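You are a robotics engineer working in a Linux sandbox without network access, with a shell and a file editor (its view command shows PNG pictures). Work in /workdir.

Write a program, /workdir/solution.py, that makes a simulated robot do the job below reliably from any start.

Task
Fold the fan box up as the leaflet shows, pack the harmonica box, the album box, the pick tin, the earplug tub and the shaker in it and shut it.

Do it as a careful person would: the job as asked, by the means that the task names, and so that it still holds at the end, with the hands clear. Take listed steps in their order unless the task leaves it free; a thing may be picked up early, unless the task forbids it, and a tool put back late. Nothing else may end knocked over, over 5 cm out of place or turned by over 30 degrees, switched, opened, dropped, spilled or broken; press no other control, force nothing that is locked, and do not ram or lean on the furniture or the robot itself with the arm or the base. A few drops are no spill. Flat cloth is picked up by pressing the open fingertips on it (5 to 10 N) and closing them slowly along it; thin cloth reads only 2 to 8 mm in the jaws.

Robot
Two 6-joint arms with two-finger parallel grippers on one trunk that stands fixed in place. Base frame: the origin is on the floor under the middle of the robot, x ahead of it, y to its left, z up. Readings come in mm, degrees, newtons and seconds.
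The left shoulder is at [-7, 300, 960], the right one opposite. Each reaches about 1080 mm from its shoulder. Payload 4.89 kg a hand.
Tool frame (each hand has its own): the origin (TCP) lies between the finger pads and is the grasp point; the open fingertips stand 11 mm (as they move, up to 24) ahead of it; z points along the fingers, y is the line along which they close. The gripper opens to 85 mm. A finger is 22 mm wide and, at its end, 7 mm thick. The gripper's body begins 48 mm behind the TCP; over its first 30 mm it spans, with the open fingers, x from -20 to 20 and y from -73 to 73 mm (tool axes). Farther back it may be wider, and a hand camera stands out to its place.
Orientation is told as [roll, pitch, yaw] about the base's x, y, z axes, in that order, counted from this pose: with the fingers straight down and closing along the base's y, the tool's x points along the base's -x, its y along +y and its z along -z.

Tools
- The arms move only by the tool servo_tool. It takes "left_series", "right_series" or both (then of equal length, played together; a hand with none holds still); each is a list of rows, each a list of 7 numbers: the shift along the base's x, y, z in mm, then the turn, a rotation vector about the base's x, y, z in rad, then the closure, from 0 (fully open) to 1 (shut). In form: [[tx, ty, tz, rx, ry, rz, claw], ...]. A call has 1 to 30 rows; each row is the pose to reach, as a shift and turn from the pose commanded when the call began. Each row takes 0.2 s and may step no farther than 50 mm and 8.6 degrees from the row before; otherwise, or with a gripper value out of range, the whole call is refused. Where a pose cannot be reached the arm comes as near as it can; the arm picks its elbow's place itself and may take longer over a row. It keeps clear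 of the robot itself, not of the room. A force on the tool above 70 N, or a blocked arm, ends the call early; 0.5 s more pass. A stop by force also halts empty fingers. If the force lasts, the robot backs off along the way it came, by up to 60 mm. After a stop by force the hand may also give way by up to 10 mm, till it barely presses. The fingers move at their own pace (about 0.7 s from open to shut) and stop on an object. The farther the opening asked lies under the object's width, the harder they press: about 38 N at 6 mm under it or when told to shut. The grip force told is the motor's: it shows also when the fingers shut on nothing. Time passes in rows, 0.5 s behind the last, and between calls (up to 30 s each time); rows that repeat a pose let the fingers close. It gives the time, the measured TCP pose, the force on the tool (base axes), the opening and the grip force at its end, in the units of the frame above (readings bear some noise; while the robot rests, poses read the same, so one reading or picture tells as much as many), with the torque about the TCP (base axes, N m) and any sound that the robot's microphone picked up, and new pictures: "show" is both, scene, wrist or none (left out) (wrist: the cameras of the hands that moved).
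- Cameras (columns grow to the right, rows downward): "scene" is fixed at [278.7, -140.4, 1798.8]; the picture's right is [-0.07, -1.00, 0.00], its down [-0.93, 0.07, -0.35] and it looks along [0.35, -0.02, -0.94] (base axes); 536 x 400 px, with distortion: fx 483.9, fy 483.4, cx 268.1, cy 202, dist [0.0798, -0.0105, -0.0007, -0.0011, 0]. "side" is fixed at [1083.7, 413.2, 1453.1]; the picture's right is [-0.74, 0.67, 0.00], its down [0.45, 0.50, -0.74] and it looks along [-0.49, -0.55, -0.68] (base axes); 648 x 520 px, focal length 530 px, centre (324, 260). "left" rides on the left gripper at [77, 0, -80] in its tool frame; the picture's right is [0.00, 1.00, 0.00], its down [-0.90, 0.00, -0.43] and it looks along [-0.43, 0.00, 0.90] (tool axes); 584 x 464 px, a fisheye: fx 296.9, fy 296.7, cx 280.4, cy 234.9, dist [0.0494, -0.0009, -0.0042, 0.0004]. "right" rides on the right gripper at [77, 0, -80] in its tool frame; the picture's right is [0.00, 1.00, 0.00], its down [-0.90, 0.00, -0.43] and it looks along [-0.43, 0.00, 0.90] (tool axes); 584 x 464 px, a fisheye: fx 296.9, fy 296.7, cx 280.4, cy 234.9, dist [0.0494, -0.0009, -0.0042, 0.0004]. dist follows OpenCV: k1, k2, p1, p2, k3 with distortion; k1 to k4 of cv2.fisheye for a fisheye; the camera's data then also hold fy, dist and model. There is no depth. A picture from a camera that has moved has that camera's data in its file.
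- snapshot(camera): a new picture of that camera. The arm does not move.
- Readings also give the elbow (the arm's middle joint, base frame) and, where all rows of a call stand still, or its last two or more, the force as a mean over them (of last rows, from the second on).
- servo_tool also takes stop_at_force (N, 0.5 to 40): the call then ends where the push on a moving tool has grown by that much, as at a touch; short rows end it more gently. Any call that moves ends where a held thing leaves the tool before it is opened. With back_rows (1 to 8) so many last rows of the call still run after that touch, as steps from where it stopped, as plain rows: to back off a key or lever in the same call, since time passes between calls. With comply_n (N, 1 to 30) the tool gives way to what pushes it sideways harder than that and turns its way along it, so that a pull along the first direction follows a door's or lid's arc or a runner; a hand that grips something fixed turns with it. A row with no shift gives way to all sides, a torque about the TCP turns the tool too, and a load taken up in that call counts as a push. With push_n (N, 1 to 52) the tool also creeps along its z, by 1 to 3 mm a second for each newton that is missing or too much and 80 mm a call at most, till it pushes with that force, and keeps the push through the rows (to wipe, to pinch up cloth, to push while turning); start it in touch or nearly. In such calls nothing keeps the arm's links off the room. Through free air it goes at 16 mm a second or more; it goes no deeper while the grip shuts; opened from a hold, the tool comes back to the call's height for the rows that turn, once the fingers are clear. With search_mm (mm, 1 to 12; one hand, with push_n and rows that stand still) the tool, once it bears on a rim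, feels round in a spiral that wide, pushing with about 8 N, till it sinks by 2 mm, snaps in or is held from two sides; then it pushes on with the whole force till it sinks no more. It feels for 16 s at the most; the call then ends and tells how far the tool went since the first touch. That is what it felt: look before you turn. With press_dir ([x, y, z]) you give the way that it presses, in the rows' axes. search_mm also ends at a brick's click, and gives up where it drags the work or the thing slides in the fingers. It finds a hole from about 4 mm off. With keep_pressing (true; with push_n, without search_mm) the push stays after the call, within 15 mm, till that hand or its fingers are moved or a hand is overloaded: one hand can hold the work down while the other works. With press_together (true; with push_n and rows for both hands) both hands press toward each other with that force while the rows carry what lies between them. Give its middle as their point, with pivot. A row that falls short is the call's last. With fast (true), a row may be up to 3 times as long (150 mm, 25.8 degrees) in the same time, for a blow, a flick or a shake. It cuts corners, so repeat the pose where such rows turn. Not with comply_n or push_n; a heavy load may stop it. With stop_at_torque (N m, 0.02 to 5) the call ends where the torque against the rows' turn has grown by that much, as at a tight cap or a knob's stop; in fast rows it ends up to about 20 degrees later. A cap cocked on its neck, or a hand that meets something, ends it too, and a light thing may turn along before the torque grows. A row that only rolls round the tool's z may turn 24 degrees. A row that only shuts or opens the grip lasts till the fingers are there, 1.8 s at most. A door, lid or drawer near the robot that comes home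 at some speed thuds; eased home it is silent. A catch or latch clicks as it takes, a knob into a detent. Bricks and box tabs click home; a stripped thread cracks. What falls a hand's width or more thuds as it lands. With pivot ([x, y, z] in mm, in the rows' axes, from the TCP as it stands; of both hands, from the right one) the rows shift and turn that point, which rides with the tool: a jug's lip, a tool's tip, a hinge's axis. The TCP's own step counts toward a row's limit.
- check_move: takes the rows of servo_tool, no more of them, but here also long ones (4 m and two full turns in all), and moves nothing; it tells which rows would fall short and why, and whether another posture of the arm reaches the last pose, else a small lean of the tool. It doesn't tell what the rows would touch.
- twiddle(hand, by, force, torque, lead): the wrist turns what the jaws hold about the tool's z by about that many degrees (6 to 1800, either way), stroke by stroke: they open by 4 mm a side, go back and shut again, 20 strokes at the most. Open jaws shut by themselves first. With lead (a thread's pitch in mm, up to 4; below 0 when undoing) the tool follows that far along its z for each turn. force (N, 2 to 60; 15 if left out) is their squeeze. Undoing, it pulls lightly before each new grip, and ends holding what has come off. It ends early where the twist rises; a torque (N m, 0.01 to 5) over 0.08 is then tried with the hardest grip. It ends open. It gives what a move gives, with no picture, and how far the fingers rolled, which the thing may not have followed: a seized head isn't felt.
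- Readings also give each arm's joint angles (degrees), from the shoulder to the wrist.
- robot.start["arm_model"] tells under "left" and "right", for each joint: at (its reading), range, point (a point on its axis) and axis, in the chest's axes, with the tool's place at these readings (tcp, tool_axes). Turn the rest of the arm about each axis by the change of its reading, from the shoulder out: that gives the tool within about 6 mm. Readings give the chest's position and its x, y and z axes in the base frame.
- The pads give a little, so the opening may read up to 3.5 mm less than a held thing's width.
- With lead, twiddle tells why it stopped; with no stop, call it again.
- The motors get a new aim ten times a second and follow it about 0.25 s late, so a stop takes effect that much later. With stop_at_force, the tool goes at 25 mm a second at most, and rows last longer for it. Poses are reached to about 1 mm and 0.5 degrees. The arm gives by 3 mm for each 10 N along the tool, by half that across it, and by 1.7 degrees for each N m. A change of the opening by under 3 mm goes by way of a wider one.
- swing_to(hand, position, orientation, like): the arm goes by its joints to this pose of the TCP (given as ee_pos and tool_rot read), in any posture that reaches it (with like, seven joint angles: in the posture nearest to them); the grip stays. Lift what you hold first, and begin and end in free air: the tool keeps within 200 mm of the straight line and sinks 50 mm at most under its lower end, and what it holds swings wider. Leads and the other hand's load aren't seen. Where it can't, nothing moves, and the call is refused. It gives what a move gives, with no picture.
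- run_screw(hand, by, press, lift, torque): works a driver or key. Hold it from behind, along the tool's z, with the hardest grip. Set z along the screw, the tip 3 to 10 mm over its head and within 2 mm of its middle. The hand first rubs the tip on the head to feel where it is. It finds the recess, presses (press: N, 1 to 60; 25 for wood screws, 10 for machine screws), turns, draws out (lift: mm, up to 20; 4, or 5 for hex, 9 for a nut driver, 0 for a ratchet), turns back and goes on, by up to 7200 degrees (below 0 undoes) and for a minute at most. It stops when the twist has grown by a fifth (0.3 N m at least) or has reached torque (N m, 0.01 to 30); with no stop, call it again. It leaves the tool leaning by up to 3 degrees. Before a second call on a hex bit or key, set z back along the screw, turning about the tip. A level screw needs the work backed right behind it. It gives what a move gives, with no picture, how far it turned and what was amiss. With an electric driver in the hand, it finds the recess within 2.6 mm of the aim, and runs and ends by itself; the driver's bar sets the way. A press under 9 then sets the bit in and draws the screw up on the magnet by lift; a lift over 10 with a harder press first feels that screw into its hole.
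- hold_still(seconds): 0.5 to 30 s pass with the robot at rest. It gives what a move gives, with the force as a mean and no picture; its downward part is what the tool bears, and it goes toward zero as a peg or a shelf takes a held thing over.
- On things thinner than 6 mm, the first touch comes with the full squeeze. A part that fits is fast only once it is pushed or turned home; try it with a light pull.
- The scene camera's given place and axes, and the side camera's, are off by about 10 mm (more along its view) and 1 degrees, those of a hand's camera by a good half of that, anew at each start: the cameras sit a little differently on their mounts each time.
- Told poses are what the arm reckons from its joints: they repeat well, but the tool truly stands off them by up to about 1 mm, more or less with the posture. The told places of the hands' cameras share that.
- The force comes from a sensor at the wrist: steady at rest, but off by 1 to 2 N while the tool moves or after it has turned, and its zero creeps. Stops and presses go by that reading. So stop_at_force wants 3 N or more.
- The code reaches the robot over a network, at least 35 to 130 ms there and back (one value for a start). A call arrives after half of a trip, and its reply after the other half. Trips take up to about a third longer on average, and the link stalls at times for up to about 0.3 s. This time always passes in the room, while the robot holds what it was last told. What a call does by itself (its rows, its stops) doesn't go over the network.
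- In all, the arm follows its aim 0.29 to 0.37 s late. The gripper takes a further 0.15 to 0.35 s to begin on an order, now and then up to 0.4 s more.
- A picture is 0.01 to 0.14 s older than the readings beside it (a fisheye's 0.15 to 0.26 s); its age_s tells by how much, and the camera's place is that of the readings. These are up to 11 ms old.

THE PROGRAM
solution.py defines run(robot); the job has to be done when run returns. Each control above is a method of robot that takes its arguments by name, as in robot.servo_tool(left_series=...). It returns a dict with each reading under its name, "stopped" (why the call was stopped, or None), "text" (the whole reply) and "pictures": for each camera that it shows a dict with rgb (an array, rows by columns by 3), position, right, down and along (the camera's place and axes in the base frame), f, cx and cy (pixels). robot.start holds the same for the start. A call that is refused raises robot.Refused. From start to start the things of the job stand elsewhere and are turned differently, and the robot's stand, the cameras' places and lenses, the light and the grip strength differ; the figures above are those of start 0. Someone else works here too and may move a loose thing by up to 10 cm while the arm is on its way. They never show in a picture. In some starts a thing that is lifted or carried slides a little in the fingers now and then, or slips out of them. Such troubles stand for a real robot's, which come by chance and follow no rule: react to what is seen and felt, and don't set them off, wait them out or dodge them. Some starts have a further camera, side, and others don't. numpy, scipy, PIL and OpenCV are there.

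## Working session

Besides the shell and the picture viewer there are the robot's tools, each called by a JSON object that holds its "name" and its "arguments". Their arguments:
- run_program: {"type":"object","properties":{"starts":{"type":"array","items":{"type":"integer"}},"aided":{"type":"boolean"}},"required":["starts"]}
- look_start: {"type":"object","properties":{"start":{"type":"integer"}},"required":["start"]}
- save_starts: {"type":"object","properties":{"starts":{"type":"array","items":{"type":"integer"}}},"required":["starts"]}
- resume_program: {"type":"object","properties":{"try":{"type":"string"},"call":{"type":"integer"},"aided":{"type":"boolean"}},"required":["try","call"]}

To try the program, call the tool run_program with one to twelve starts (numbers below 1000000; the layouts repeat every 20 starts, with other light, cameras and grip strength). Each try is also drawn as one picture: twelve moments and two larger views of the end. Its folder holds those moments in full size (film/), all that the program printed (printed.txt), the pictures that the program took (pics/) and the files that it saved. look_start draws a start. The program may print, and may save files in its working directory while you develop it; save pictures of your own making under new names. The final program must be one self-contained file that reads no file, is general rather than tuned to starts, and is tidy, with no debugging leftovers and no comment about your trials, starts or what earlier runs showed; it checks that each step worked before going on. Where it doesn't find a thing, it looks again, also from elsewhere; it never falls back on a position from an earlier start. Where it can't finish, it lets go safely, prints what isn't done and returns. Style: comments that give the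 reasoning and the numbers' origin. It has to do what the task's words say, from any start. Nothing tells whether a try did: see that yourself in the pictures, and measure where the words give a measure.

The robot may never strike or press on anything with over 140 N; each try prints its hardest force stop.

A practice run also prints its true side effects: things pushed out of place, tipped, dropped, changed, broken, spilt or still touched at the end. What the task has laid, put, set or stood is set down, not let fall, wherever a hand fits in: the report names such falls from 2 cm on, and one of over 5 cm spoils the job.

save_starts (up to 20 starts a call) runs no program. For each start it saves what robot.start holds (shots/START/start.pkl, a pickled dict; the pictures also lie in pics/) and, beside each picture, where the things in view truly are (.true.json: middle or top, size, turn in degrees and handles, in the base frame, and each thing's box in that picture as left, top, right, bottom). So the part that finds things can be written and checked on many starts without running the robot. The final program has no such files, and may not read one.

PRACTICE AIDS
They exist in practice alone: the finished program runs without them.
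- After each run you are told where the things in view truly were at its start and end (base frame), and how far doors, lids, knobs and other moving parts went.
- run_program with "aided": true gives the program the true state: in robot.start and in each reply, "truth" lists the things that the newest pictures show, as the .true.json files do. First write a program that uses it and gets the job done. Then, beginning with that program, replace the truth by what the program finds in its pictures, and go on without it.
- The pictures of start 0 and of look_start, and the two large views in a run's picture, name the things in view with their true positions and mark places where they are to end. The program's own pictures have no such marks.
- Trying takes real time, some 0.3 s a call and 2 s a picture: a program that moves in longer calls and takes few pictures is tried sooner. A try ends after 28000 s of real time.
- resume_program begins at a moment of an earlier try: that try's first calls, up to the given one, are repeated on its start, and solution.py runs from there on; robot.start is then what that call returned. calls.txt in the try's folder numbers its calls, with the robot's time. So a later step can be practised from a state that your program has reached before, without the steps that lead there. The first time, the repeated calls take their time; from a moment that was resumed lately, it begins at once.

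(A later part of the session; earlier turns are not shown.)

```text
truly, at the start (base frame, mm): fan box middle [545.0, -38.0, 741.0], turned -21.0 degrees; harmonica box middle [409.0, -348.0, 751.0], turned -104.0 degrees; fan box inside top [546.0, -37.0, 743.0], turned -21.0 degrees; album box middle [612.0, -343.0, 749.0], turned -36.0 degrees; pick tin middle [560.0, -439.0, 749.0], turned 171.0 degrees; earplug tub middle [427.0, -541.0, 750.0], turned -165.0 degrees; shaker middle [578.0, -554.0, 751.0], turned 31.0 degrees; fan box right side middle [653.0, -79.0, 741.0], turned to 0.0 degrees (shut 90.0, open 0.0); fan box back wall middle [588.0, 75.0, 741.0], turned to -0.0 degrees (shut 90.0, open 0.0); fan box left side middle [437.0, 3.0, 741.0], turned to 0.0 degrees (shut 90.0, open 0.0); fan box front wall middle [502.0, -151.0, 741.0], turned to -0.0 degrees (shut 90.0, open 0.0); fan box inner wall middle [483.0, -202.0, 741.0], turned to 0.0 degrees (shut 90.0, open 0.0); fan box right back ear middle [696.0, 33.0, 741.0], turned to 0.0 degrees (shut 90.0, open 0.0); fan box wall top middle [492.0, -177.0, 741.0], turned to -0.0 degrees (shut 90.0, open 0.0); fan box right front ear middle [610.0, -194.0, 741.0], turned to -0.0 degrees (shut 90.0, open 0.0); fan box left back ear middle [480.0, 115.0, 741.0], turned to 0.0 degrees (shut 90.0, open 0.0)
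truly, at the end (base frame, mm): fan box middle [479.0, -41.0, 741.0], turned 0.0 degrees; harmonica box middle [464.0, 30.0, 754.0], turned -2.0 degrees; fan box inside top [479.0, -39.0, 743.0], turned 0.0 degrees; album box middle [443.0, -26.0, 752.0], turned 0.0 degrees; pick tin middle [524.0, -26.0, 752.0], turned -180.0 degrees; earplug tub middle [513.0, -79.0, 753.0], turned 105.0 degrees; shaker middle [446.0, -80.0, 754.0], turned 0.0 degrees; fan box wall top middle [479.0, -134.0, 790.0], turned to 86.0 degrees (shut 90.0, open 0.0); fan box front wall middle [479.0, -137.0, 766.0], turned to 89.4 degrees (shut 90.0, open 0.0); fan box inner wall middle [479.0, -130.0, 766.0], turned to 93.1 degrees (shut 90.0, open 0.0); fan box lid flap middle [479.0, -126.0, 765.0], turned to 87.7 degrees (shut 90.0, open 0.0); fan box left front ear middle [417.0, -134.0, 766.0], turned to 89.6 degrees (shut 90.0, open 0.0); fan box right front ear middle [542.0, -134.0, 766.0], turned to 89.6 degrees (shut 90.0, open 0.0); fan box lid middle [479.0, -35.0, 787.0], turned to 92.4 degrees (shut 90.0, open 0.0); fan box left back ear middle [414.0, 53.0, 766.0], turned to 89.5 degrees (shut 90.0, open 0.0); fan box back wall middle [478.0, 56.0, 766.0], turned to 89.2 degrees (shut 90.0, open 0.0)
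truly, parts that move: fan box right side turns from 90 (shut) to 0 (open) degrees: 0 at the start, 0 to 154.9 on the way, 89.2 at the end; fan box back wall turns from 90 (shut) to 0 (open) degrees: -0 at the start, -0.3 to 90.6 on the way, 89.2 at the end; fan box left side turns from 90 (shut) to 0 (open) degrees: 0 at the start, 0 to 158.7 on the way, 89.2 at the end; fan box front wall turns from 90 (shut) to 0 (open) degrees: -0 at the start, -0.1 to 90.7 on the way, 89.4 at the end; fan box inner wall turns from 90 (shut) to 0 (open) degrees: 0 at the start, 0 to 124.2 on the way, 93.1 at the end; fan box right back ear turns from 90 (shut) to 0 (open) degrees: 0 at the start, -59.4 to 163.8 on the way, 89.6 at the end; fan box wall top turns from 90 (shut) to 0 (open) degrees: -0 at the start, -0 to 91.1 on the way, 86 at the end; fan box right front ear turns from 90 (shut) to 0 (open) degrees: -0 at the start, -59.5 to 163.5 on the way, 89.6 at the end
The fan box is folded, packed and shut.

start 74: the program ran to its end; ended at 689 s after 306 calls; force stops 0; side effects: none; picture: runs/053_start74/film.png
truly, at the start (base frame, mm): fan box middle [669.0, 19.0, 741.0], turned -17.0 degrees; harmonica box middle [609.0, -318.0, 751.0], turned -95.0 degrees; fan box inside top [669.0, 21.0, 743.0], turned -17.0 degrees; album box middle [726.0, -240.0, 749.0], turned -43.0 degrees; pick tin middle [533.0, -405.0, 749.0], turned -6.0 degrees; earplug tub middle [536.0, -267.0, 750.0], turned 110.0 degrees; shaker middle [732.0, -410.0, 751.0], turned -40.0 degrees; fan box left side middle [558.0, 52.0, 741.0], turned to 0.0 degrees (shut 90.0, open 0.0); fan box left back ear middle [592.0, 167.0, 741.0], turned to 0.0 degrees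 (shut 90.0, open 0.0); fan box back wall middle [703.0, 135.0, 741.0], turned to -0.0 degrees (shut 90.0, open 0.0); fan box left front ear middle [523.0, -65.0, 741.0], turned to -0.0 degrees (shut 90.0, open 0.0); fan box left lid wing middle [635.0, 279.0, 741.0], turned to 0.0 degrees (shut 90.0, open 0.0); fan box front wall middle [634.0, -96.0, 741.0], turned to -0.0 degrees (shut 90.0, open 0.0); fan box wall top middle [627.0, -123.0, 741.0], turned to -0.0 degrees (shut 90.0, open 0.0); fan box lid middle [736.0, 246.0, 741.0], turned to 0.0 degrees (shut 90.0, open 0.0); fan box right side middle [780.0, -13.0, 741.0], turned to 0.0 degrees (shut 90.0, open 0.0)
truly, at the end (base frame, mm): fan box middle [579.0, -34.0, 741.0], turned 0.0 degrees; harmonica box middle [564.0, 38.0, 754.0], turned -3.0 degrees; fan box inside top [579.0, -32.0, 743.0], turned 0.0 degrees; album box middle [542.0, -19.0, 752.0], turned 0.0 degrees; pick tin middle [624.0, -18.0, 752.0], turned 0.0 degrees; earplug tub middle [613.0, -72.0, 753.0], turned 20.0 degrees; shaker middle [546.0, -72.0, 754.0], turned 0.0 degrees; fan box wall top middle [578.0, -127.0, 790.0], turned to 85.2 degrees (shut 90.0, open 0.0); fan box front wall middle [578.0, -131.0, 766.0], turned to 89.4 degrees (shut 90.0, open 0.0); fan box inner wall middle [578.0, -123.0, 766.0], turned to 94.0 degrees (shut 90.0, open 0.0); fan box lid flap middle [578.0, -119.0, 764.0], turned to 87.1 degrees (shut 90.0, open 0.0); fan box left front ear middle [516.0, -127.0, 766.0], turned to 89.6 degrees (shut 90.0, open 0.0); fan box right front ear middle [641.0, -127.0, 766.0], turned to 89.6 degrees (shut 90.0, open 0.0); fan box lid middle [579.0, -28.0, 787.0], turned to 92.9 degrees (shut 90.0, open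 0.0); fan box left back ear middle [515.0, 60.0, 766.0], turned to 89.5 degrees (shut 90.0, open 0.0); fan box back wall middle [579.0, 63.0, 766.0], turned to 88.8 degrees (shut 90.0, open 0.0)
truly, parts that move: fan box left side turns from 90 (shut) to 0 (open) degrees: 0 at the start, 0 to 159.2 on the way, 89.3 at the end; fan box left back ear turns from 90 (shut) to 0 (open) degrees: 0 at the start, -73.5 to 162.7 on the way, 89.5 at the end; fan box back wall turns from 90 (shut) to 0 (open) degrees: -0 at the start, -0.3 to 90.6 on the way, 88.8 at the end; fan box left front ear turns from 90 (shut) to 0 (open) degrees: -0 at the start, -73.5 to 163 on the way, 89.6 at the end; fan box left lid wing turns from 90 (shut) to 0 (open) degrees: 0 at the start, -0.1 to 163.8 on the way, 93.7 at the end; fan box front wall turns from 90 (shut) to 0 (open) degrees: -0 at the start, -0.1 to 90.6 on the way, 89.4 at the end; fan box wall top turns from 90 (shut) to 0 (open) degrees: -0 at the start, -0 to 91.5 on the way, 85.2 at the end; fan box lid turns from 90 (shut) to 0 (open) degrees: 0 at the start, -0.8 to 92.9 on the way, 92.9 at the end
The fan box is folded, packed and shut.

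start 75: the program ran to its end; ended at 670 s after 290 calls; force stops 0; side effects: none; picture: runs/053_start75/film.png
truly, at the start (base frame, mm): fan box middle [518.0, -49.0, 741.0], turned -22.0 degrees; harmonica box middle [613.0, -438.0, 751.0], turned -1.0 degrees; fan box inside top [518.0, -48.0, 743.0], turned -22.0 degrees; album box middle [587.0, -314.0, 749.0], turned 19.0 degrees; pick tin middle [466.0, -417.0, 749.0], turned -86.0 degrees; earplug tub middle [475.0, -342.0, 750.0], turned -111.0 degrees; shaker middle [515.0, -510.0, 751.0], turned 43.0 degrees; fan box right side middle [625.0, -93.0, 741.0], turned to 0.0 degrees (shut 90.0, open 0.0); fan box right back ear middle [670.0, 18.0, 741.0], turned to 0.0 degrees (shut 90.0, open 0.0); fan box back wall middle [563.0, 62.0, 741.0], turned to -0.0 degrees (shut 90.0, open 0.0); fan box right front ear middle [579.0, -206.0, 741.0], turned to -0.0 degrees (shut 90.0, open 0.0); fan box front wall middle [472.0, -161.0, 741.0], turned to -0.0 degrees (shut 90.0, open 0.0); fan box right lid wing middle [706.0, 133.0, 741.0], turned to 0.0 degrees (shut 90.0, open 0.0); fan box left side middle [411.0, -6.0, 741.0], turned to 0.0 degrees (shut 90.0, open 0.0); fan box lid middle [607.0, 169.0, 741.0], turned to 0.0 degrees (shut 90.0, open 0.0); fan box wall top middle [462.0, -187.0, 741.0], turned to -0.0 degrees (shut 90.0, open 0.0)
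truly, at the end (base frame, mm): fan box middle [478.0, -31.0, 741.0], turned 0.0 degrees; harmonica box middle [461.0, 39.0, 754.0], turned -1.0 degrees; fan box inside top [478.0, -29.0, 743.0], turned 0.0 degrees; album box middle [441.0, -17.0, 752.0], turned 1.0 degrees; pick tin middle [524.0, -16.0, 752.0], turned 1.0 degrees; earplug tub middle [512.0, -70.0, 753.0], turned 159.0 degrees; shaker middle [445.0, -71.0, 754.0], turned 1.0 degrees; fan box wall top middle [478.0, -125.0, 790.0], turned to 86.9 degrees (shut 90.0, open 0.0); fan box front wall middle [478.0, -128.0, 766.0], turned to 89.4 degrees (shut 90.0, open 0.0); fan box inner wall middle [478.0, -121.0, 766.0], turned to 92.3 degrees (shut 90.0, open 0.0); fan box lid flap middle [478.0, -117.0, 765.0], turned to 87.6 degrees (shut 90.0, open 0.0); fan box right front ear middle [541.0, -124.0, 766.0], turned to 89.6 degrees (shut 90.0, open 0.0); fan box left front ear middle [416.0, -125.0, 766.0], turned to 89.6 degrees (shut 90.0, open 0.0); fan box lid middle [478.0, -25.0, 787.0], turned to 92.5 degrees (shut 90.0, open 0.0); fan box left back ear middle [413.0, 62.0, 766.0], turned to 89.5 degrees (shut 90.0, open 0.0); fan box back wall middle [477.0, 66.0, 766.0], turned to 89.1 degrees (shut 90.0, open 0.0)
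truly, parts that move: fan box right side turns from 90 (shut) to 0 (open) degrees: 0 at the start, 0 to 154.5 on the way, 89.2 at the end; fan box right back ear turns from 90 (shut) to 0 (open) degrees: 0 at the start, -57.7 to 164.4 on the way, 89.5 at the end; fan box back wall turns from 90 (shut) to 0 (open) degrees: -0 at the start, -0.2 to 90.6 on the way, 89.1 at the end; fan box right front ear turns from 90 (shut) to 0 (open) degrees: -0 at the start, -57.8 to 164.1 on the way, 89.6 at the end; fan box front wall turns from 90 (shut) to 0 (open) degrees: -0 at the start, -0.1 to 90.6 on the way, 89.4 at the end; fan box right lid wing turns from 90 (shut) to 0 (open) degrees: 0 at the start, 0 to 156.8 on the way, 91.8 at the end; fan box left side turns from 90 (shut) to 0 (open) degrees: 0 at the start, 0 to 158.8 on the way, 89.3 at the end; fan box lid turns from 90 (shut) to 0 (open) degrees: 0 at the start, -0.7 to 92.5 on the way, 92.5 at the end
The fan box is folded, packed and shut.

start 76: the program ran to its end; ended at 678 s after 298 calls; force stops 0; side effects: none; picture: runs/053_start76/film.png
truly, at the start (base frame, mm): fan box middle [782.0, 56.0, 741.0], turned 14.0 degrees; harmonica box middle [741.0, -410.0, 751.0], turned 158.0 degrees; fan box inside top [782.0, 58.0, 743.0], turned 14.0 degrees; album box middle [705.0, -249.0, 749.0], turned 127.0 degrees; pick tin middle [715.0, -334.0, 749.0], turned 0.0 degrees; earplug tub middle [850.0, -258.0, 750.0], turned 2.0 degrees; shaker middle [849.0, -399.0, 751.0], turned -78.0 degrees; fan box left back ear middle [641.0, 146.0, 741.0], turned to 0.0 degrees (shut 90.0, open 0.0); fan box left side middle [670.0, 29.0, 741.0], turned to 0.0 degrees (shut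 90.0, open 0.0); fan box left lid wing middle [623.0, 264.0, 741.0], turned to 0.0 degrees (shut 90.0, open 0.0); fan box back wall middle [754.0, 173.0, 741.0], turned to -0.0 degrees (shut 90.0, open 0.0); fan box lid middle [726.0, 286.0, 741.0], turned to 0.0 degrees (shut 90.0, open 0.0); fan box left front ear middle [699.0, -90.0, 741.0], turned to -0.0 degrees (shut 90.0, open 0.0); fan box lid flap middle [700.0, 394.0, 741.0], turned to 0.0 degrees (shut 90.0, open 0.0); fan box front wall middle [811.0, -61.0, 741.0], turned to -0.0 degrees (shut 90.0, open 0.0); fan box right back ear middle [866.0, 200.0, 741.0], turned to 0.0 degrees (shut 90.0, open 0.0)
truly, at the end (base frame, mm): fan box middle [715.0, -31.0, 741.0], turned -1.0 degrees; harmonica box middle [701.0, 41.0, 754.0], turned 178.0 degrees; fan box inside top [715.0, -29.0, 743.0], turned -1.0 degrees; album box middle [680.0, -15.0, 752.0], turned 179.0 degrees; pick tin middle [760.0, -17.0, 752.0], turned -1.0 degrees; earplug tub middle [748.0, -69.0, 753.0], turned -88.0 degrees; shaker middle [680.0, -69.0, 754.0], turned -1.0 degrees; fan box wall top middle [714.0, -124.0, 790.0], turned to 84.2 degrees (shut 90.0, open 0.0); fan box front wall middle [714.0, -127.0, 766.0], turned to 89.4 degrees (shut 90.0, open 0.0); fan box inner wall middle [714.0, -120.0, 767.0], turned to 94.9 degrees (shut 90.0, open 0.0); fan box lid flap middle [714.0, -116.0, 765.0], turned to 87.1 degrees (shut 90.0, open 0.0); fan box left front ear middle [651.0, -123.0, 766.0], turned to 89.6 degrees (shut 90.0, open 0.0); fan box right front ear middle [776.0, -125.0, 766.0], turned to 89.6 degrees (shut 90.0, open 0.0); fan box lid middle [715.0, -25.0, 787.0], turned to 92.9 degrees (shut 90.0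, open 0.0); fan box left back ear middle [652.0, 64.0, 766.0], turned to 89.5 degrees (shut 90.0, open 0.0); fan box back wall middle [717.0, 67.0, 766.0], turned to 88.8 degrees (shut 90.0, open 0.0)
truly, parts that move: fan box left back ear turns from 90 (shut) to 0 (open) degrees: 0 at the start, -71.8 to 162.3 on the way, 89.5 at the end; fan box left side turns from 90 (shut) to 0 (open) degrees: 0 at the start, 0 to 158.7 on the way, 89.2 at the end; fan box left lid wing turns from 90 (shut) to 0 (open) degrees: 0 at the start, -0.6 to 161.9 on the way, 93.4 at the end; fan box back wall turns from 90 (shut) to 0 (open) degrees: -0 at the start, -0.2 to 90.6 on the way, 88.8 at the end; fan box lid turns from 90 (shut) to 0 (open) degrees: 0 at the start, -0.8 to 92.9 on the way, 92.9 at the end; fan box left front ear turns from 90 (shut) to 0 (open) degrees: -0 at the start, -71.8 to 163.5 on the way, 89.6 at the end; fan box lid flap turns from 90 (shut) to 0 (open) degrees: 0 at the start, 0 to 115.2 on the way, 87.1 at the end; fan box front wall turns from 90 (shut) to 0 (open) degrees: -0 at the start, -0.1 to 90.6 on the way, 89.4 at the end
The fan box is folded, packed and shut.

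start 77: the program ran to its end; ended at 676 s after 297 calls; force stops 0; side effects: none; picture: runs/053_start77/film.png
truly, at the start (base frame, mm): fan box middle [800.0, 46.0, 741.0], turned -29.0 degrees; harmonica box middle [707.0, -243.0, 751.0], turned -154.0 degrees; fan box inside top [801.0, 48.0, 743.0], turned -29.0 degrees; album box middle [820.0, -428.0, 749.0], turned 155.0 degrees; pick tin middle [725.0, -435.0, 749.0], turned 15.0 degrees; earplug tub middle [868.0, -197.0, 750.0], turned -21.0 degrees; shaker middle [759.0, -341.0, 751.0], turned -179.0 degrees; fan box left side middle [699.0, 103.0, 741.0], turned to 0.0 degrees (shut 90.0, open 0.0); fan box left front ear middle [640.0, -5.0, 741.0], turned to -0.0 degrees (shut 90.0, open 0.0); fan box left back ear middle [758.0, 208.0, 741.0], turned to 0.0 degrees (shut 90.0, open 0.0); fan box front wall middle [741.0, -59.0, 741.0], turned to -0.0 degrees (shut 90.0, open 0.0); fan box wall top middle [728.0, -83.0, 741.0], turned to -0.0 degrees (shut 90.0, open 0.0); fan box back wall middle [859.0, 152.0, 741.0], turned to -0.0 degrees (shut 90.0, open 0.0); fan box inner wall middle [715.0, -107.0, 741.0], turned to 0.0 degrees (shut 90.0, open 0.0); fan box left lid wing middle [824.0, 307.0, 741.0], turned to 0.0 degrees (shut 90.0, open 0.0)
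truly, at the end (base frame, mm): fan box middle [715.0, -18.0, 741.0], turned -1.0 degrees; harmonica box middle [701.0, 50.0, 754.0], turned 179.0 degrees; fan box inside top [715.0, -16.0, 743.0], turned -1.0 degrees; album box middle [679.0, -3.0, 752.0], turned 179.0 degrees; pick tin middle [760.0, -4.0, 752.0], turned 0.0 degrees; earplug tub middle [748.0, -57.0, 753.0], turned -111.0 degrees; shaker middle [681.0, -57.0, 754.0], turned 179.0 degrees; fan box wall top middle [714.0, -111.0, 790.0], turned to 83.2 degrees (shut 90.0, open 0.0); fan box front wall middle [714.0, -115.0, 766.0], turned to 89.4 degrees (shut 90.0, open 0.0); fan box inner wall middle [714.0, -107.0, 767.0], turned to 95.8 degrees (shut 90.0, open 0.0); fan box lid flap middle [714.0, -104.0, 767.0], turned to 88.3 degrees (shut 90.0, open 0.0); fan box left front ear middle [651.0, -111.0, 766.0], turned to 89.6 degrees (shut 90.0, open 0.0); fan box right front ear middle [776.0, -112.0, 766.0], turned to 89.6 degrees (shut 90.0, open 0.0); fan box lid middle [715.0, -12.0, 788.0], turned to 91.7 degrees (shut 90.0, open 0.0); fan box left back ear middle [651.0, 76.0, 766.0], turned to 89.5 degrees (shut 90.0, open 0.0); fan box back wall middle [715.0, 79.0, 766.0], turned to 89.2 degrees (shut 90.0, open 0.0)
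truly, parts that move: fan box left side turns from 90 (shut) to 0 (open) degrees: 0 at the start, 0 to 157.7 on the way, 89.1 at the end; fan box left front ear turns from 90 (shut) to 0 (open) degrees: -0 at the start, -68.6 to 163 on the way, 89.6 at the end; fan box left back ear turns from 90 (shut) to 0 (open) degrees: 0 at the start, -68.6 to 162.6 on the way, 89.5 at the end; fan box front wall turns from 90 (shut) to 0 (open) degrees: -0 at the start, -0.1 to 90.7 on the way, 89.4 at the end; fan box wall top turns from 90 (shut) to 0 (open) degrees: -0 at the start, -0 to 89.8 on the way, 83.2 at the end; fan box back wall turns from 90 (shut) to 0 (open) degrees: -0 at the start, -0.2 to 90.6 on the way, 89.2 at the end; fan box inner wall turns from 90 (shut) to 0 (open) degrees: 0 at the start, 0 to 123.8 on the way, 95.8 at the end; fan box left lid wing turns from 90 (shut) to 0 (open) degrees: 0 at the start, -0.5 to 158.6 on the way, 92.7 at the end
The fan box is folded, packed and shut.

start 78: the program ran to its end; ended at 652 s after 302 calls; force stops 0; side effects: none; picture: runs/053_start78/film.png
truly, at the start (base frame, mm): fan box middle [556.0, -6.0, 741.0], turned -3.0 degrees; harmonica box middle [551.0, -232.0, 751.0], turned -179.0 degrees; fan box inside top [556.0, -5.0, 743.0], turned -3.0 degrees; album box middle [510.0, -461.0, 749.0], turned 166.0 degrees; pick tin middle [662.0, -372.0, 749.0], turned -176.0 degrees; earplug tub middle [694.0, -292.0, 750.0], turned 152.0 degrees; shaker middle [599.0, -298.0, 751.0], turned -148.0 degrees; fan box back wall middle [563.0, 114.0, 741.0], turned to -0.0 degrees (shut 90.0, open 0.0); fan box left side middle [441.0, 0.0, 741.0], turned to 0.0 degrees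 (shut 90.0, open 0.0); fan box left back ear middle [447.0, 120.0, 741.0], turned to 0.0 degrees (shut 90.0, open 0.0); fan box right side middle [672.0, -12.0, 741.0], turned to 0.0 degrees (shut 90.0, open 0.0); fan box right back ear middle [678.0, 108.0, 741.0], turned to 0.0 degrees (shut 90.0, open 0.0); fan box lid middle [569.0, 229.0, 741.0], turned to 0.0 degrees (shut 90.0, open 0.0); fan box front wall middle [550.0, -127.0, 741.0], turned to -0.0 degrees (shut 90.0, open 0.0); fan box wall top middle [549.0, -154.0, 741.0], turned to -0.0 degrees (shut 90.0, open 0.0); fan box left lid wing middle [463.0, 238.0, 741.0], turned to 0.0 degrees (shut 90.0, open 0.0)
truly, at the end (base frame, mm): fan box middle [526.0, -30.0, 741.0], turned -1.0 degrees; harmonica box middle [511.0, 40.0, 754.0], turned 178.0 degrees; fan box inside top [526.0, -29.0, 743.0], turned -1.0 degrees; album box middle [490.0, -13.0, 752.0], turned 179.0 degrees; pick tin middle [572.0, -16.0, 752.0], turned 179.0 degrees; earplug tub middle [562.0, -69.0, 753.0], turned 62.0 degrees; shaker middle [495.0, -68.0, 754.0], turned 179.0 degrees; fan box wall top middle [525.0, -124.0, 790.0], turned to 85.1 degrees (shut 90.0, open 0.0); fan box front wall middle [525.0, -127.0, 766.0], turned to 89.4 degrees (shut 90.0, open 0.0); fan box inner wall middle [525.0, -120.0, 766.0], turned to 94.0 degrees (shut 90.0, open 0.0); fan box lid flap middle [525.0, -116.0, 764.0], turned to 86.8 degrees (shut 90.0, open 0.0); fan box right front ear middle [587.0, -125.0, 766.0], turned to 89.6 degrees (shut 90.0, open 0.0); fan box left front ear middle [462.0, -123.0, 766.0], turned to 89.6 degrees (shut 90.0, open 0.0); fan box lid middle [526.0, -24.0, 787.0], turned to 93.1 degrees (shut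 90.0, open 0.0); fan box left back ear middle [462.0, 64.0, 766.0], turned to 89.5 degrees (shut 90.0, open 0.0); fan box back wall middle [527.0, 67.0, 766.0], turned to 88.6 degrees (shut 90.0, open 0.0)
truly, parts that move: fan box back wall turns from 90 (shut) to 0 (open) degrees: -0 at the start, -0.2 to 90.5 on the way, 88.6 at the end; fan box left side turns from 90 (shut) to 0 (open) degrees: 0 at the start, 0 to 159.2 on the way, 89.3 at the end; fan box left back ear turns from 90 (shut) to 0 (open) degrees: 0 at the start, -73.3 to 162.7 on the way, 89.5 at the end; fan box right side turns from 90 (shut) to 0 (open) degrees: 0 at the start, 0 to 155.8 on the way, 89.3 at the end; fan box right back ear turns from 90 (shut) to 0 (open) degrees: 0 at the start, -62.1 to 163.4 on the way, 89.7 at the end; fan box lid turns from 90 (shut) to 0 (open) degrees: 0 at the start, -0.9 to 93.1 on the way, 93.1 at the end; fan box front wall turns from 90 (shut) to 0 (open) degrees: -0 at the start, -0.1 to 90.7 on the way, 89.4 at the end; fan box wall top turns from 90 (shut) to 0 (open) degrees: -0 at the start, -0 to 91.8 on the way, 85.1 at the end
The fan box is folded, packed and shut.

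start 79: the program ran to its end; ended at 676 s after 299 calls; force stops 0; side effects: none; picture: runs/053_start79/film.png
truly, at the start (base frame, mm): fan box middle [566.0, 29.0, 741.0], turned -2.0 degrees; harmonica box middle [457.0, -267.0, 751.0], turned 71.0 degrees; fan box inside top [566.0, 31.0, 743.0], turned -2.0 degrees; album box middle [582.0, -239.0, 749.0], turned -18.0 degrees; pick tin middle [531.0, -445.0, 749.0], turned 130.0 degrees; earplug tub middle [563.0, -327.0, 750.0], turned -104.0 degrees; shaker middle [441.0, -404.0, 751.0], turned 57.0 degrees; fan box front wall middle [562.0, -92.0, 741.0], turned to -0.0 degrees (shut 90.0, open 0.0); fan box left side middle [451.0, 33.0, 741.0], turned to 0.0 degrees (shut 90.0, open 0.0); fan box right side middle [682.0, 24.0, 741.0], turned to 0.0 degrees (shut 90.0, open 0.0); fan box wall top middle [561.0, -119.0, 741.0], turned to -0.0 degrees (shut 90.0, open 0.0); fan box back wall middle [571.0, 150.0, 741.0], turned to -0.0 degrees (shut 90.0, open 0.0); fan box left front ear middle [446.0, -89.0, 741.0], turned to -0.0 degrees (shut 90.0, open 0.0); fan box inner wall middle [560.0, -146.0, 741.0], turned to 0.0 degrees (shut 90.0, open 0.0); fan box right front ear middle [677.0, -98.0, 741.0], turned to -0.0 degrees (shut 90.0, open 0.0); fan box left back ear middle [456.0, 153.0, 741.0], turned to 0.0 degrees (shut 90.0, open 0.0)
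truly, at the end (base frame, mm): fan box middle [477.0, -32.0, 741.0], turned -1.0 degrees; harmonica box middle [462.0, 38.0, 754.0], turned 178.0 degrees; fan box inside top [477.0, -30.0, 743.0], turned -1.0 degrees; album box middle [441.0, -14.0, 752.0], turned 0.0 degrees; pick tin middle [522.0, -17.0, 752.0], turned 179.0 degrees; earplug tub middle [510.0, -70.0, 753.0], turned 166.0 degrees; shaker middle [445.0, -70.0, 754.0], turned 0.0 degrees; fan box wall top middle [476.0, -125.0, 790.0], turned to 84.4 degrees (shut 90.0, open 0.0); fan box front wall middle [476.0, -129.0, 766.0], turned to 89.4 degrees (shut 90.0, open 0.0); fan box inner wall middle [476.0, -122.0, 767.0], turned to 94.7 degrees (shut 90.0, open 0.0); fan box lid flap middle [476.0, -118.0, 765.0], turned to 88.0 degrees (shut 90.0, open 0.0); fan box right front ear middle [539.0, -126.0, 766.0], turned to 89.6 degrees (shut 90.0, open 0.0); fan box left front ear middle [414.0, -125.0, 766.0], turned to 89.6 degrees (shut 90.0, open 0.0); fan box lid middle [477.0, -26.0, 787.0], turned to 92.1 degrees (shut 90.0, open 0.0); fan box left back ear middle [413.0, 62.0, 766.0], turned to 89.5 degrees (shut 90.0, open 0.0); fan box back wall middle [478.0, 65.0, 766.0], turned to 89.4 degrees (shut 90.0, open 0.0)
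truly, parts that move: fan box front wall turns from 90 (shut) to 0 (open) degrees: -0 at the start, -0.1 to 90.6 on the way, 89.4 at the end; fan box left side turns from 90 (shut) to 0 (open) degrees: 0 at the start, 0 to 158.5 on the way, 89.3 at the end; fan box right side turns from 90 (shut) to 0 (open) degrees: 0 at the start, 0 to 154.9 on the way, 89.3 at the end; fan box wall top turns from 90 (shut) to 0 (open) degrees: -0 at the start, -0.6 to 91.3 on the way, 84.4 at the end; fan box back wall turns from 90 (shut) to 0 (open) degrees: -0 at the start, -0.2 to 90.6 on the way, 89.4 at the end; fan box left front ear turns from 90 (shut) to 0 (open) degrees: -0 at the start, -71.2 to 162.8 on the way, 89.6 at the end; fan box inner wall turns from 90 (shut) to 0 (open) degrees: 0 at the start, 0 to 129.3 on the way, 94.7 at the end; fan box right front ear turns from 90 (shut) to 0 (open) degrees: -0 at the start, -59.5 to 163.5 on the way, 89.6 at the end
The fan box is folded, packed and shut.

start 80: the program ran to its end; ended at 680 s after 306 calls; force stops 1, the hardest at 70 N; side effects: none; picture: runs/053_start80/film.png
truly, at the start (base frame, mm): fan box middle [650.0, -56.0, 741.0], turned 0.0 degrees; harmonica box middle [628.0, -465.0, 751.0], turned -53.0 degrees; fan box inside top [650.0, -55.0, 743.0], turned 0.0 degrees; album box middle [659.0, -339.0, 749.0], turned -157.0 degrees; pick tin middle [547.0, -511.0, 749.0], turned 91.0 degrees; earplug tub middle [520.0, -325.0, 750.0], turned 88.0 degrees; shaker middle [727.0, -418.0, 751.0], turned 2.0 degrees; fan box left side middle [534.0, -57.0, 741.0], turned to 0.0 degrees (shut 90.0, open 0.0); fan box left front ear middle [535.0, -180.0, 741.0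], turned to -0.0 degrees (shut 90.0, open 0.0); fan box left back ear middle [533.0, 63.0, 741.0], turned to 0.0 degrees (shut 90.0, open 0.0); fan box front wall middle [651.0, -177.0, 741.0], turned to -0.0 degrees (shut 90.0, open 0.0); fan box back wall middle [649.0, 64.0, 741.0], turned to 0.0 degrees (shut 90.0, open 0.0); fan box wall top middle [651.0, -205.0, 741.0], turned to 0.0 degrees (shut 90.0, open 0.0); fan box inner wall middle [651.0, -232.0, 741.0], turned to 0.0 degrees (shut 90.0, open 0.0); fan box right side middle [765.0, -56.0, 741.0], turned to -0.0 degrees (shut 90.0, open 0.0); fan box right front ear middle [766.0, -178.0, 741.0], turned to 0.0 degrees (shut 90.0, open 0.0)
truly, at the end (base frame, mm): fan box middle [580.0, -50.0, 741.0], turned 0.0 degrees; harmonica box middle [568.0, 20.0, 754.0], turned 0.0 degrees; fan box inside top [580.0, -48.0, 743.0], turned 0.0 degrees; album box middle [545.0, -36.0, 752.0], turned 179.0 degrees; pick tin middle [626.0, -36.0, 752.0], turned 179.0 degrees; earplug tub middle [614.0, -88.0, 753.0], turned -3.0 degrees; shaker middle [549.0, -89.0, 754.0], turned -1.0 degrees; fan box wall top middle [580.0, -143.0, 790.0], turned to 87.1 degrees (shut 90.0, open 0.0); fan box front wall middle [580.0, -147.0, 766.0], turned to 89.4 degrees (shut 90.0, open 0.0); fan box inner wall middle [580.0, -140.0, 766.0], turned to 92.0 degrees (shut 90.0, open 0.0); fan box lid flap middle [580.0, -136.0, 764.0], turned to 87.0 degrees (shut 90.0, open 0.0); fan box right front ear middle [643.0, -144.0, 766.0], turned to 89.6 degrees (shut 90.0, open 0.0); fan box left front ear middle [518.0, -143.0, 766.0], turned to 89.6 degrees (shut 90.0, open 0.0); fan box lid middle [581.0, -44.0, 787.0],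 turned to 93.0 degrees (shut 90.0, open 0.0); fan box left back ear middle [516.0, 44.0, 766.0], turned to 89.5 degrees (shut 90.0, open 0.0); fan box back wall middle [581.0, 47.0, 766.0], turned to 88.8 degrees (shut 90.0, open 0.0)
truly, parts that move: fan box left side turns from 90 (shut) to 0 (open) degrees: 0 at the start, 0 to 158.5 on the way, 89.3 at the end; fan box left front ear turns from 90 (shut) to 0 (open) degrees: -0 at the start, -71.2 to 164.7 on the way, 89.6 at the end; fan box left back ear turns from 90 (shut) to 0 (open) degrees: 0 at the start, -71.1 to 162.7 on the way, 89.5 at the end; fan box front wall turns from 90 (shut) to 0 (open) degrees: -0 at the start, -0.1 to 91.7 on the way, 89.4 at the end; fan box back wall turns from 90 (shut) to 0 (open) degrees: 0 at the start, -0.2 to 90.6 on the way, 88.8 at the end; fan box wall top turns from 90 (shut) to 0 (open) degrees: 0 at the start, 0 to 91.6 on the way, 87.1 at the end; fan box inner wall turns from 90 (shut) to 0 (open) degrees: 0 at the start, 0 to 124 on the way, 92 at the end; fan box right side turns from 90 (shut) to 0 (open) degrees: -0 at the start, -0 to 157.6 on the way, 89.3 at the end
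The fan box is folded, packed and shut.

start 81: the program ran to its end; ended at 692 s after 319 calls; force stops 0; side effects: none; picture: runs/053_start81/film.png
truly, at the start (base frame, mm): fan box middle [506.0, 14.0, 741.0], turned -12.0 degrees; harmonica box middle [446.0, -345.0, 751.0], turned -22.0 degrees; fan box inside top [506.0, 16.0, 743.0], turned -12.0 degrees; album box middle [430.0, -249.0, 749.0], turned -33.0 degrees; pick tin middle [523.0, -267.0, 749.0], turned -164.0 degrees; earplug tub middle [488.0, -469.0, 750.0], turned 88.0 degrees; shaker middle [608.0, -421.0, 751.0], turned 100.0 degrees; fan box right side middle [619.0, -10.0, 741.0], turned to 0.0 degrees (shut 90.0, open 0.0); fan box right back ear middle [644.0, 108.0, 741.0], turned to 0.0 degrees (shut 90.0, open 0.0); fan box back wall middle [531.0, 132.0, 741.0], turned to -0.0 degrees (shut 90.0, open 0.0); fan box right front ear middle [594.0, -129.0, 741.0], turned to -0.0 degrees (shut 90.0, open 0.0); fan box right lid wing middle [659.0, 227.0, 741.0], turned to 0.0 degrees (shut 90.0, open 0.0); fan box front wall middle [481.0, -104.0, 741.0], turned to -0.0 degrees (shut 90.0, open 0.0); fan box lid middle [555.0, 245.0, 741.0], turned to 0.0 degrees (shut 90.0, open 0.0); fan box wall top middle [476.0, -131.0, 741.0], turned to -0.0 degrees (shut 90.0, open 0.0); fan box left side middle [393.0, 38.0, 741.0], turned to 0.0 degrees (shut 90.0, open 0.0)
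truly, at the end (base frame, mm): fan box middle [478.0, -32.0, 741.0], turned 0.0 degrees; harmonica box middle [462.0, 36.0, 754.0], turned -2.0 degrees; fan box inside top [478.0, -31.0, 743.0], turned 0.0 degrees; album box middle [443.0, -19.0, 752.0], turned 0.0 degrees; pick tin middle [521.0, -17.0, 752.0], turned -180.0 degrees; earplug tub middle [511.0, -71.0, 753.0], turned -2.0 degrees; shaker middle [447.0, -71.0, 754.0], turned 180.0 degrees; fan box wall top middle [478.0, -126.0, 790.0], turned to 85.1 degrees (shut 90.0, open 0.0); fan box front wall middle [478.0, -129.0, 766.0], turned to 89.4 degrees (shut 90.0, open 0.0); fan box inner wall middle [478.0, -122.0, 766.0], turned to 94.0 degrees (shut 90.0, open 0.0); fan box lid flap middle [478.0, -118.0, 764.0], turned to 88.1 degrees (shut 90.0, open 0.0); fan box left front ear middle [415.0, -125.0, 766.0], turned to 89.6 degrees (shut 90.0, open 0.0); fan box right front ear middle [540.0, -126.0, 766.0], turned to 89.6 degrees (shut 90.0, open 0.0); fan box lid middle [478.0, -27.0, 787.0], turned to 92.1 degrees (shut 90.0, open 0.0); fan box left back ear middle [414.0, 61.0, 766.0], turned to 89.6 degrees (shut 90.0, open 0.0); fan box back wall middle [479.0, 64.0, 766.0], turned to 89.6 degrees (shut 90.0, open 0.0)
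truly, parts that move: fan box right side turns from 90 (shut) to 0 (open) degrees: 0 at the start, 0 to 154.9 on the way, 89.3 at the end; fan box right back ear turns from 90 (shut) to 0 (open) degrees: 0 at the start, -59.2 to 164 on the way, 89.6 at the end; fan box back wall turns from 90 (shut) to 0 (open) degrees: -0 at the start, -0.2 to 90.6 on the way, 89.6 at the end; fan box right front ear turns from 90 (shut) to 0 (open) degrees: -0 at the start, -59.3 to 163 on the way, 89.6 at the end; fan box right lid wing turns from 90 (shut) to 0 (open) degrees: 0 at the start, 0 to 156.9 on the way, 91.9 at the end; fan box front wall turns from 90 (shut) to 0 (open) degrees: -0 at the start, -0.1 to 91 on the way, 89.4 at the end; fan box lid turns from 90 (shut) to 0 (open) degrees: 0 at the start, -0.7 to 92.1 on the way, 92.1 at the end; fan box wall top turns from 90 (shut) to 0 (open) degrees: -0 at the start, -0 to 91.8 on the way, 85.1 at the end
The fan box is folded, packed and shut.
```

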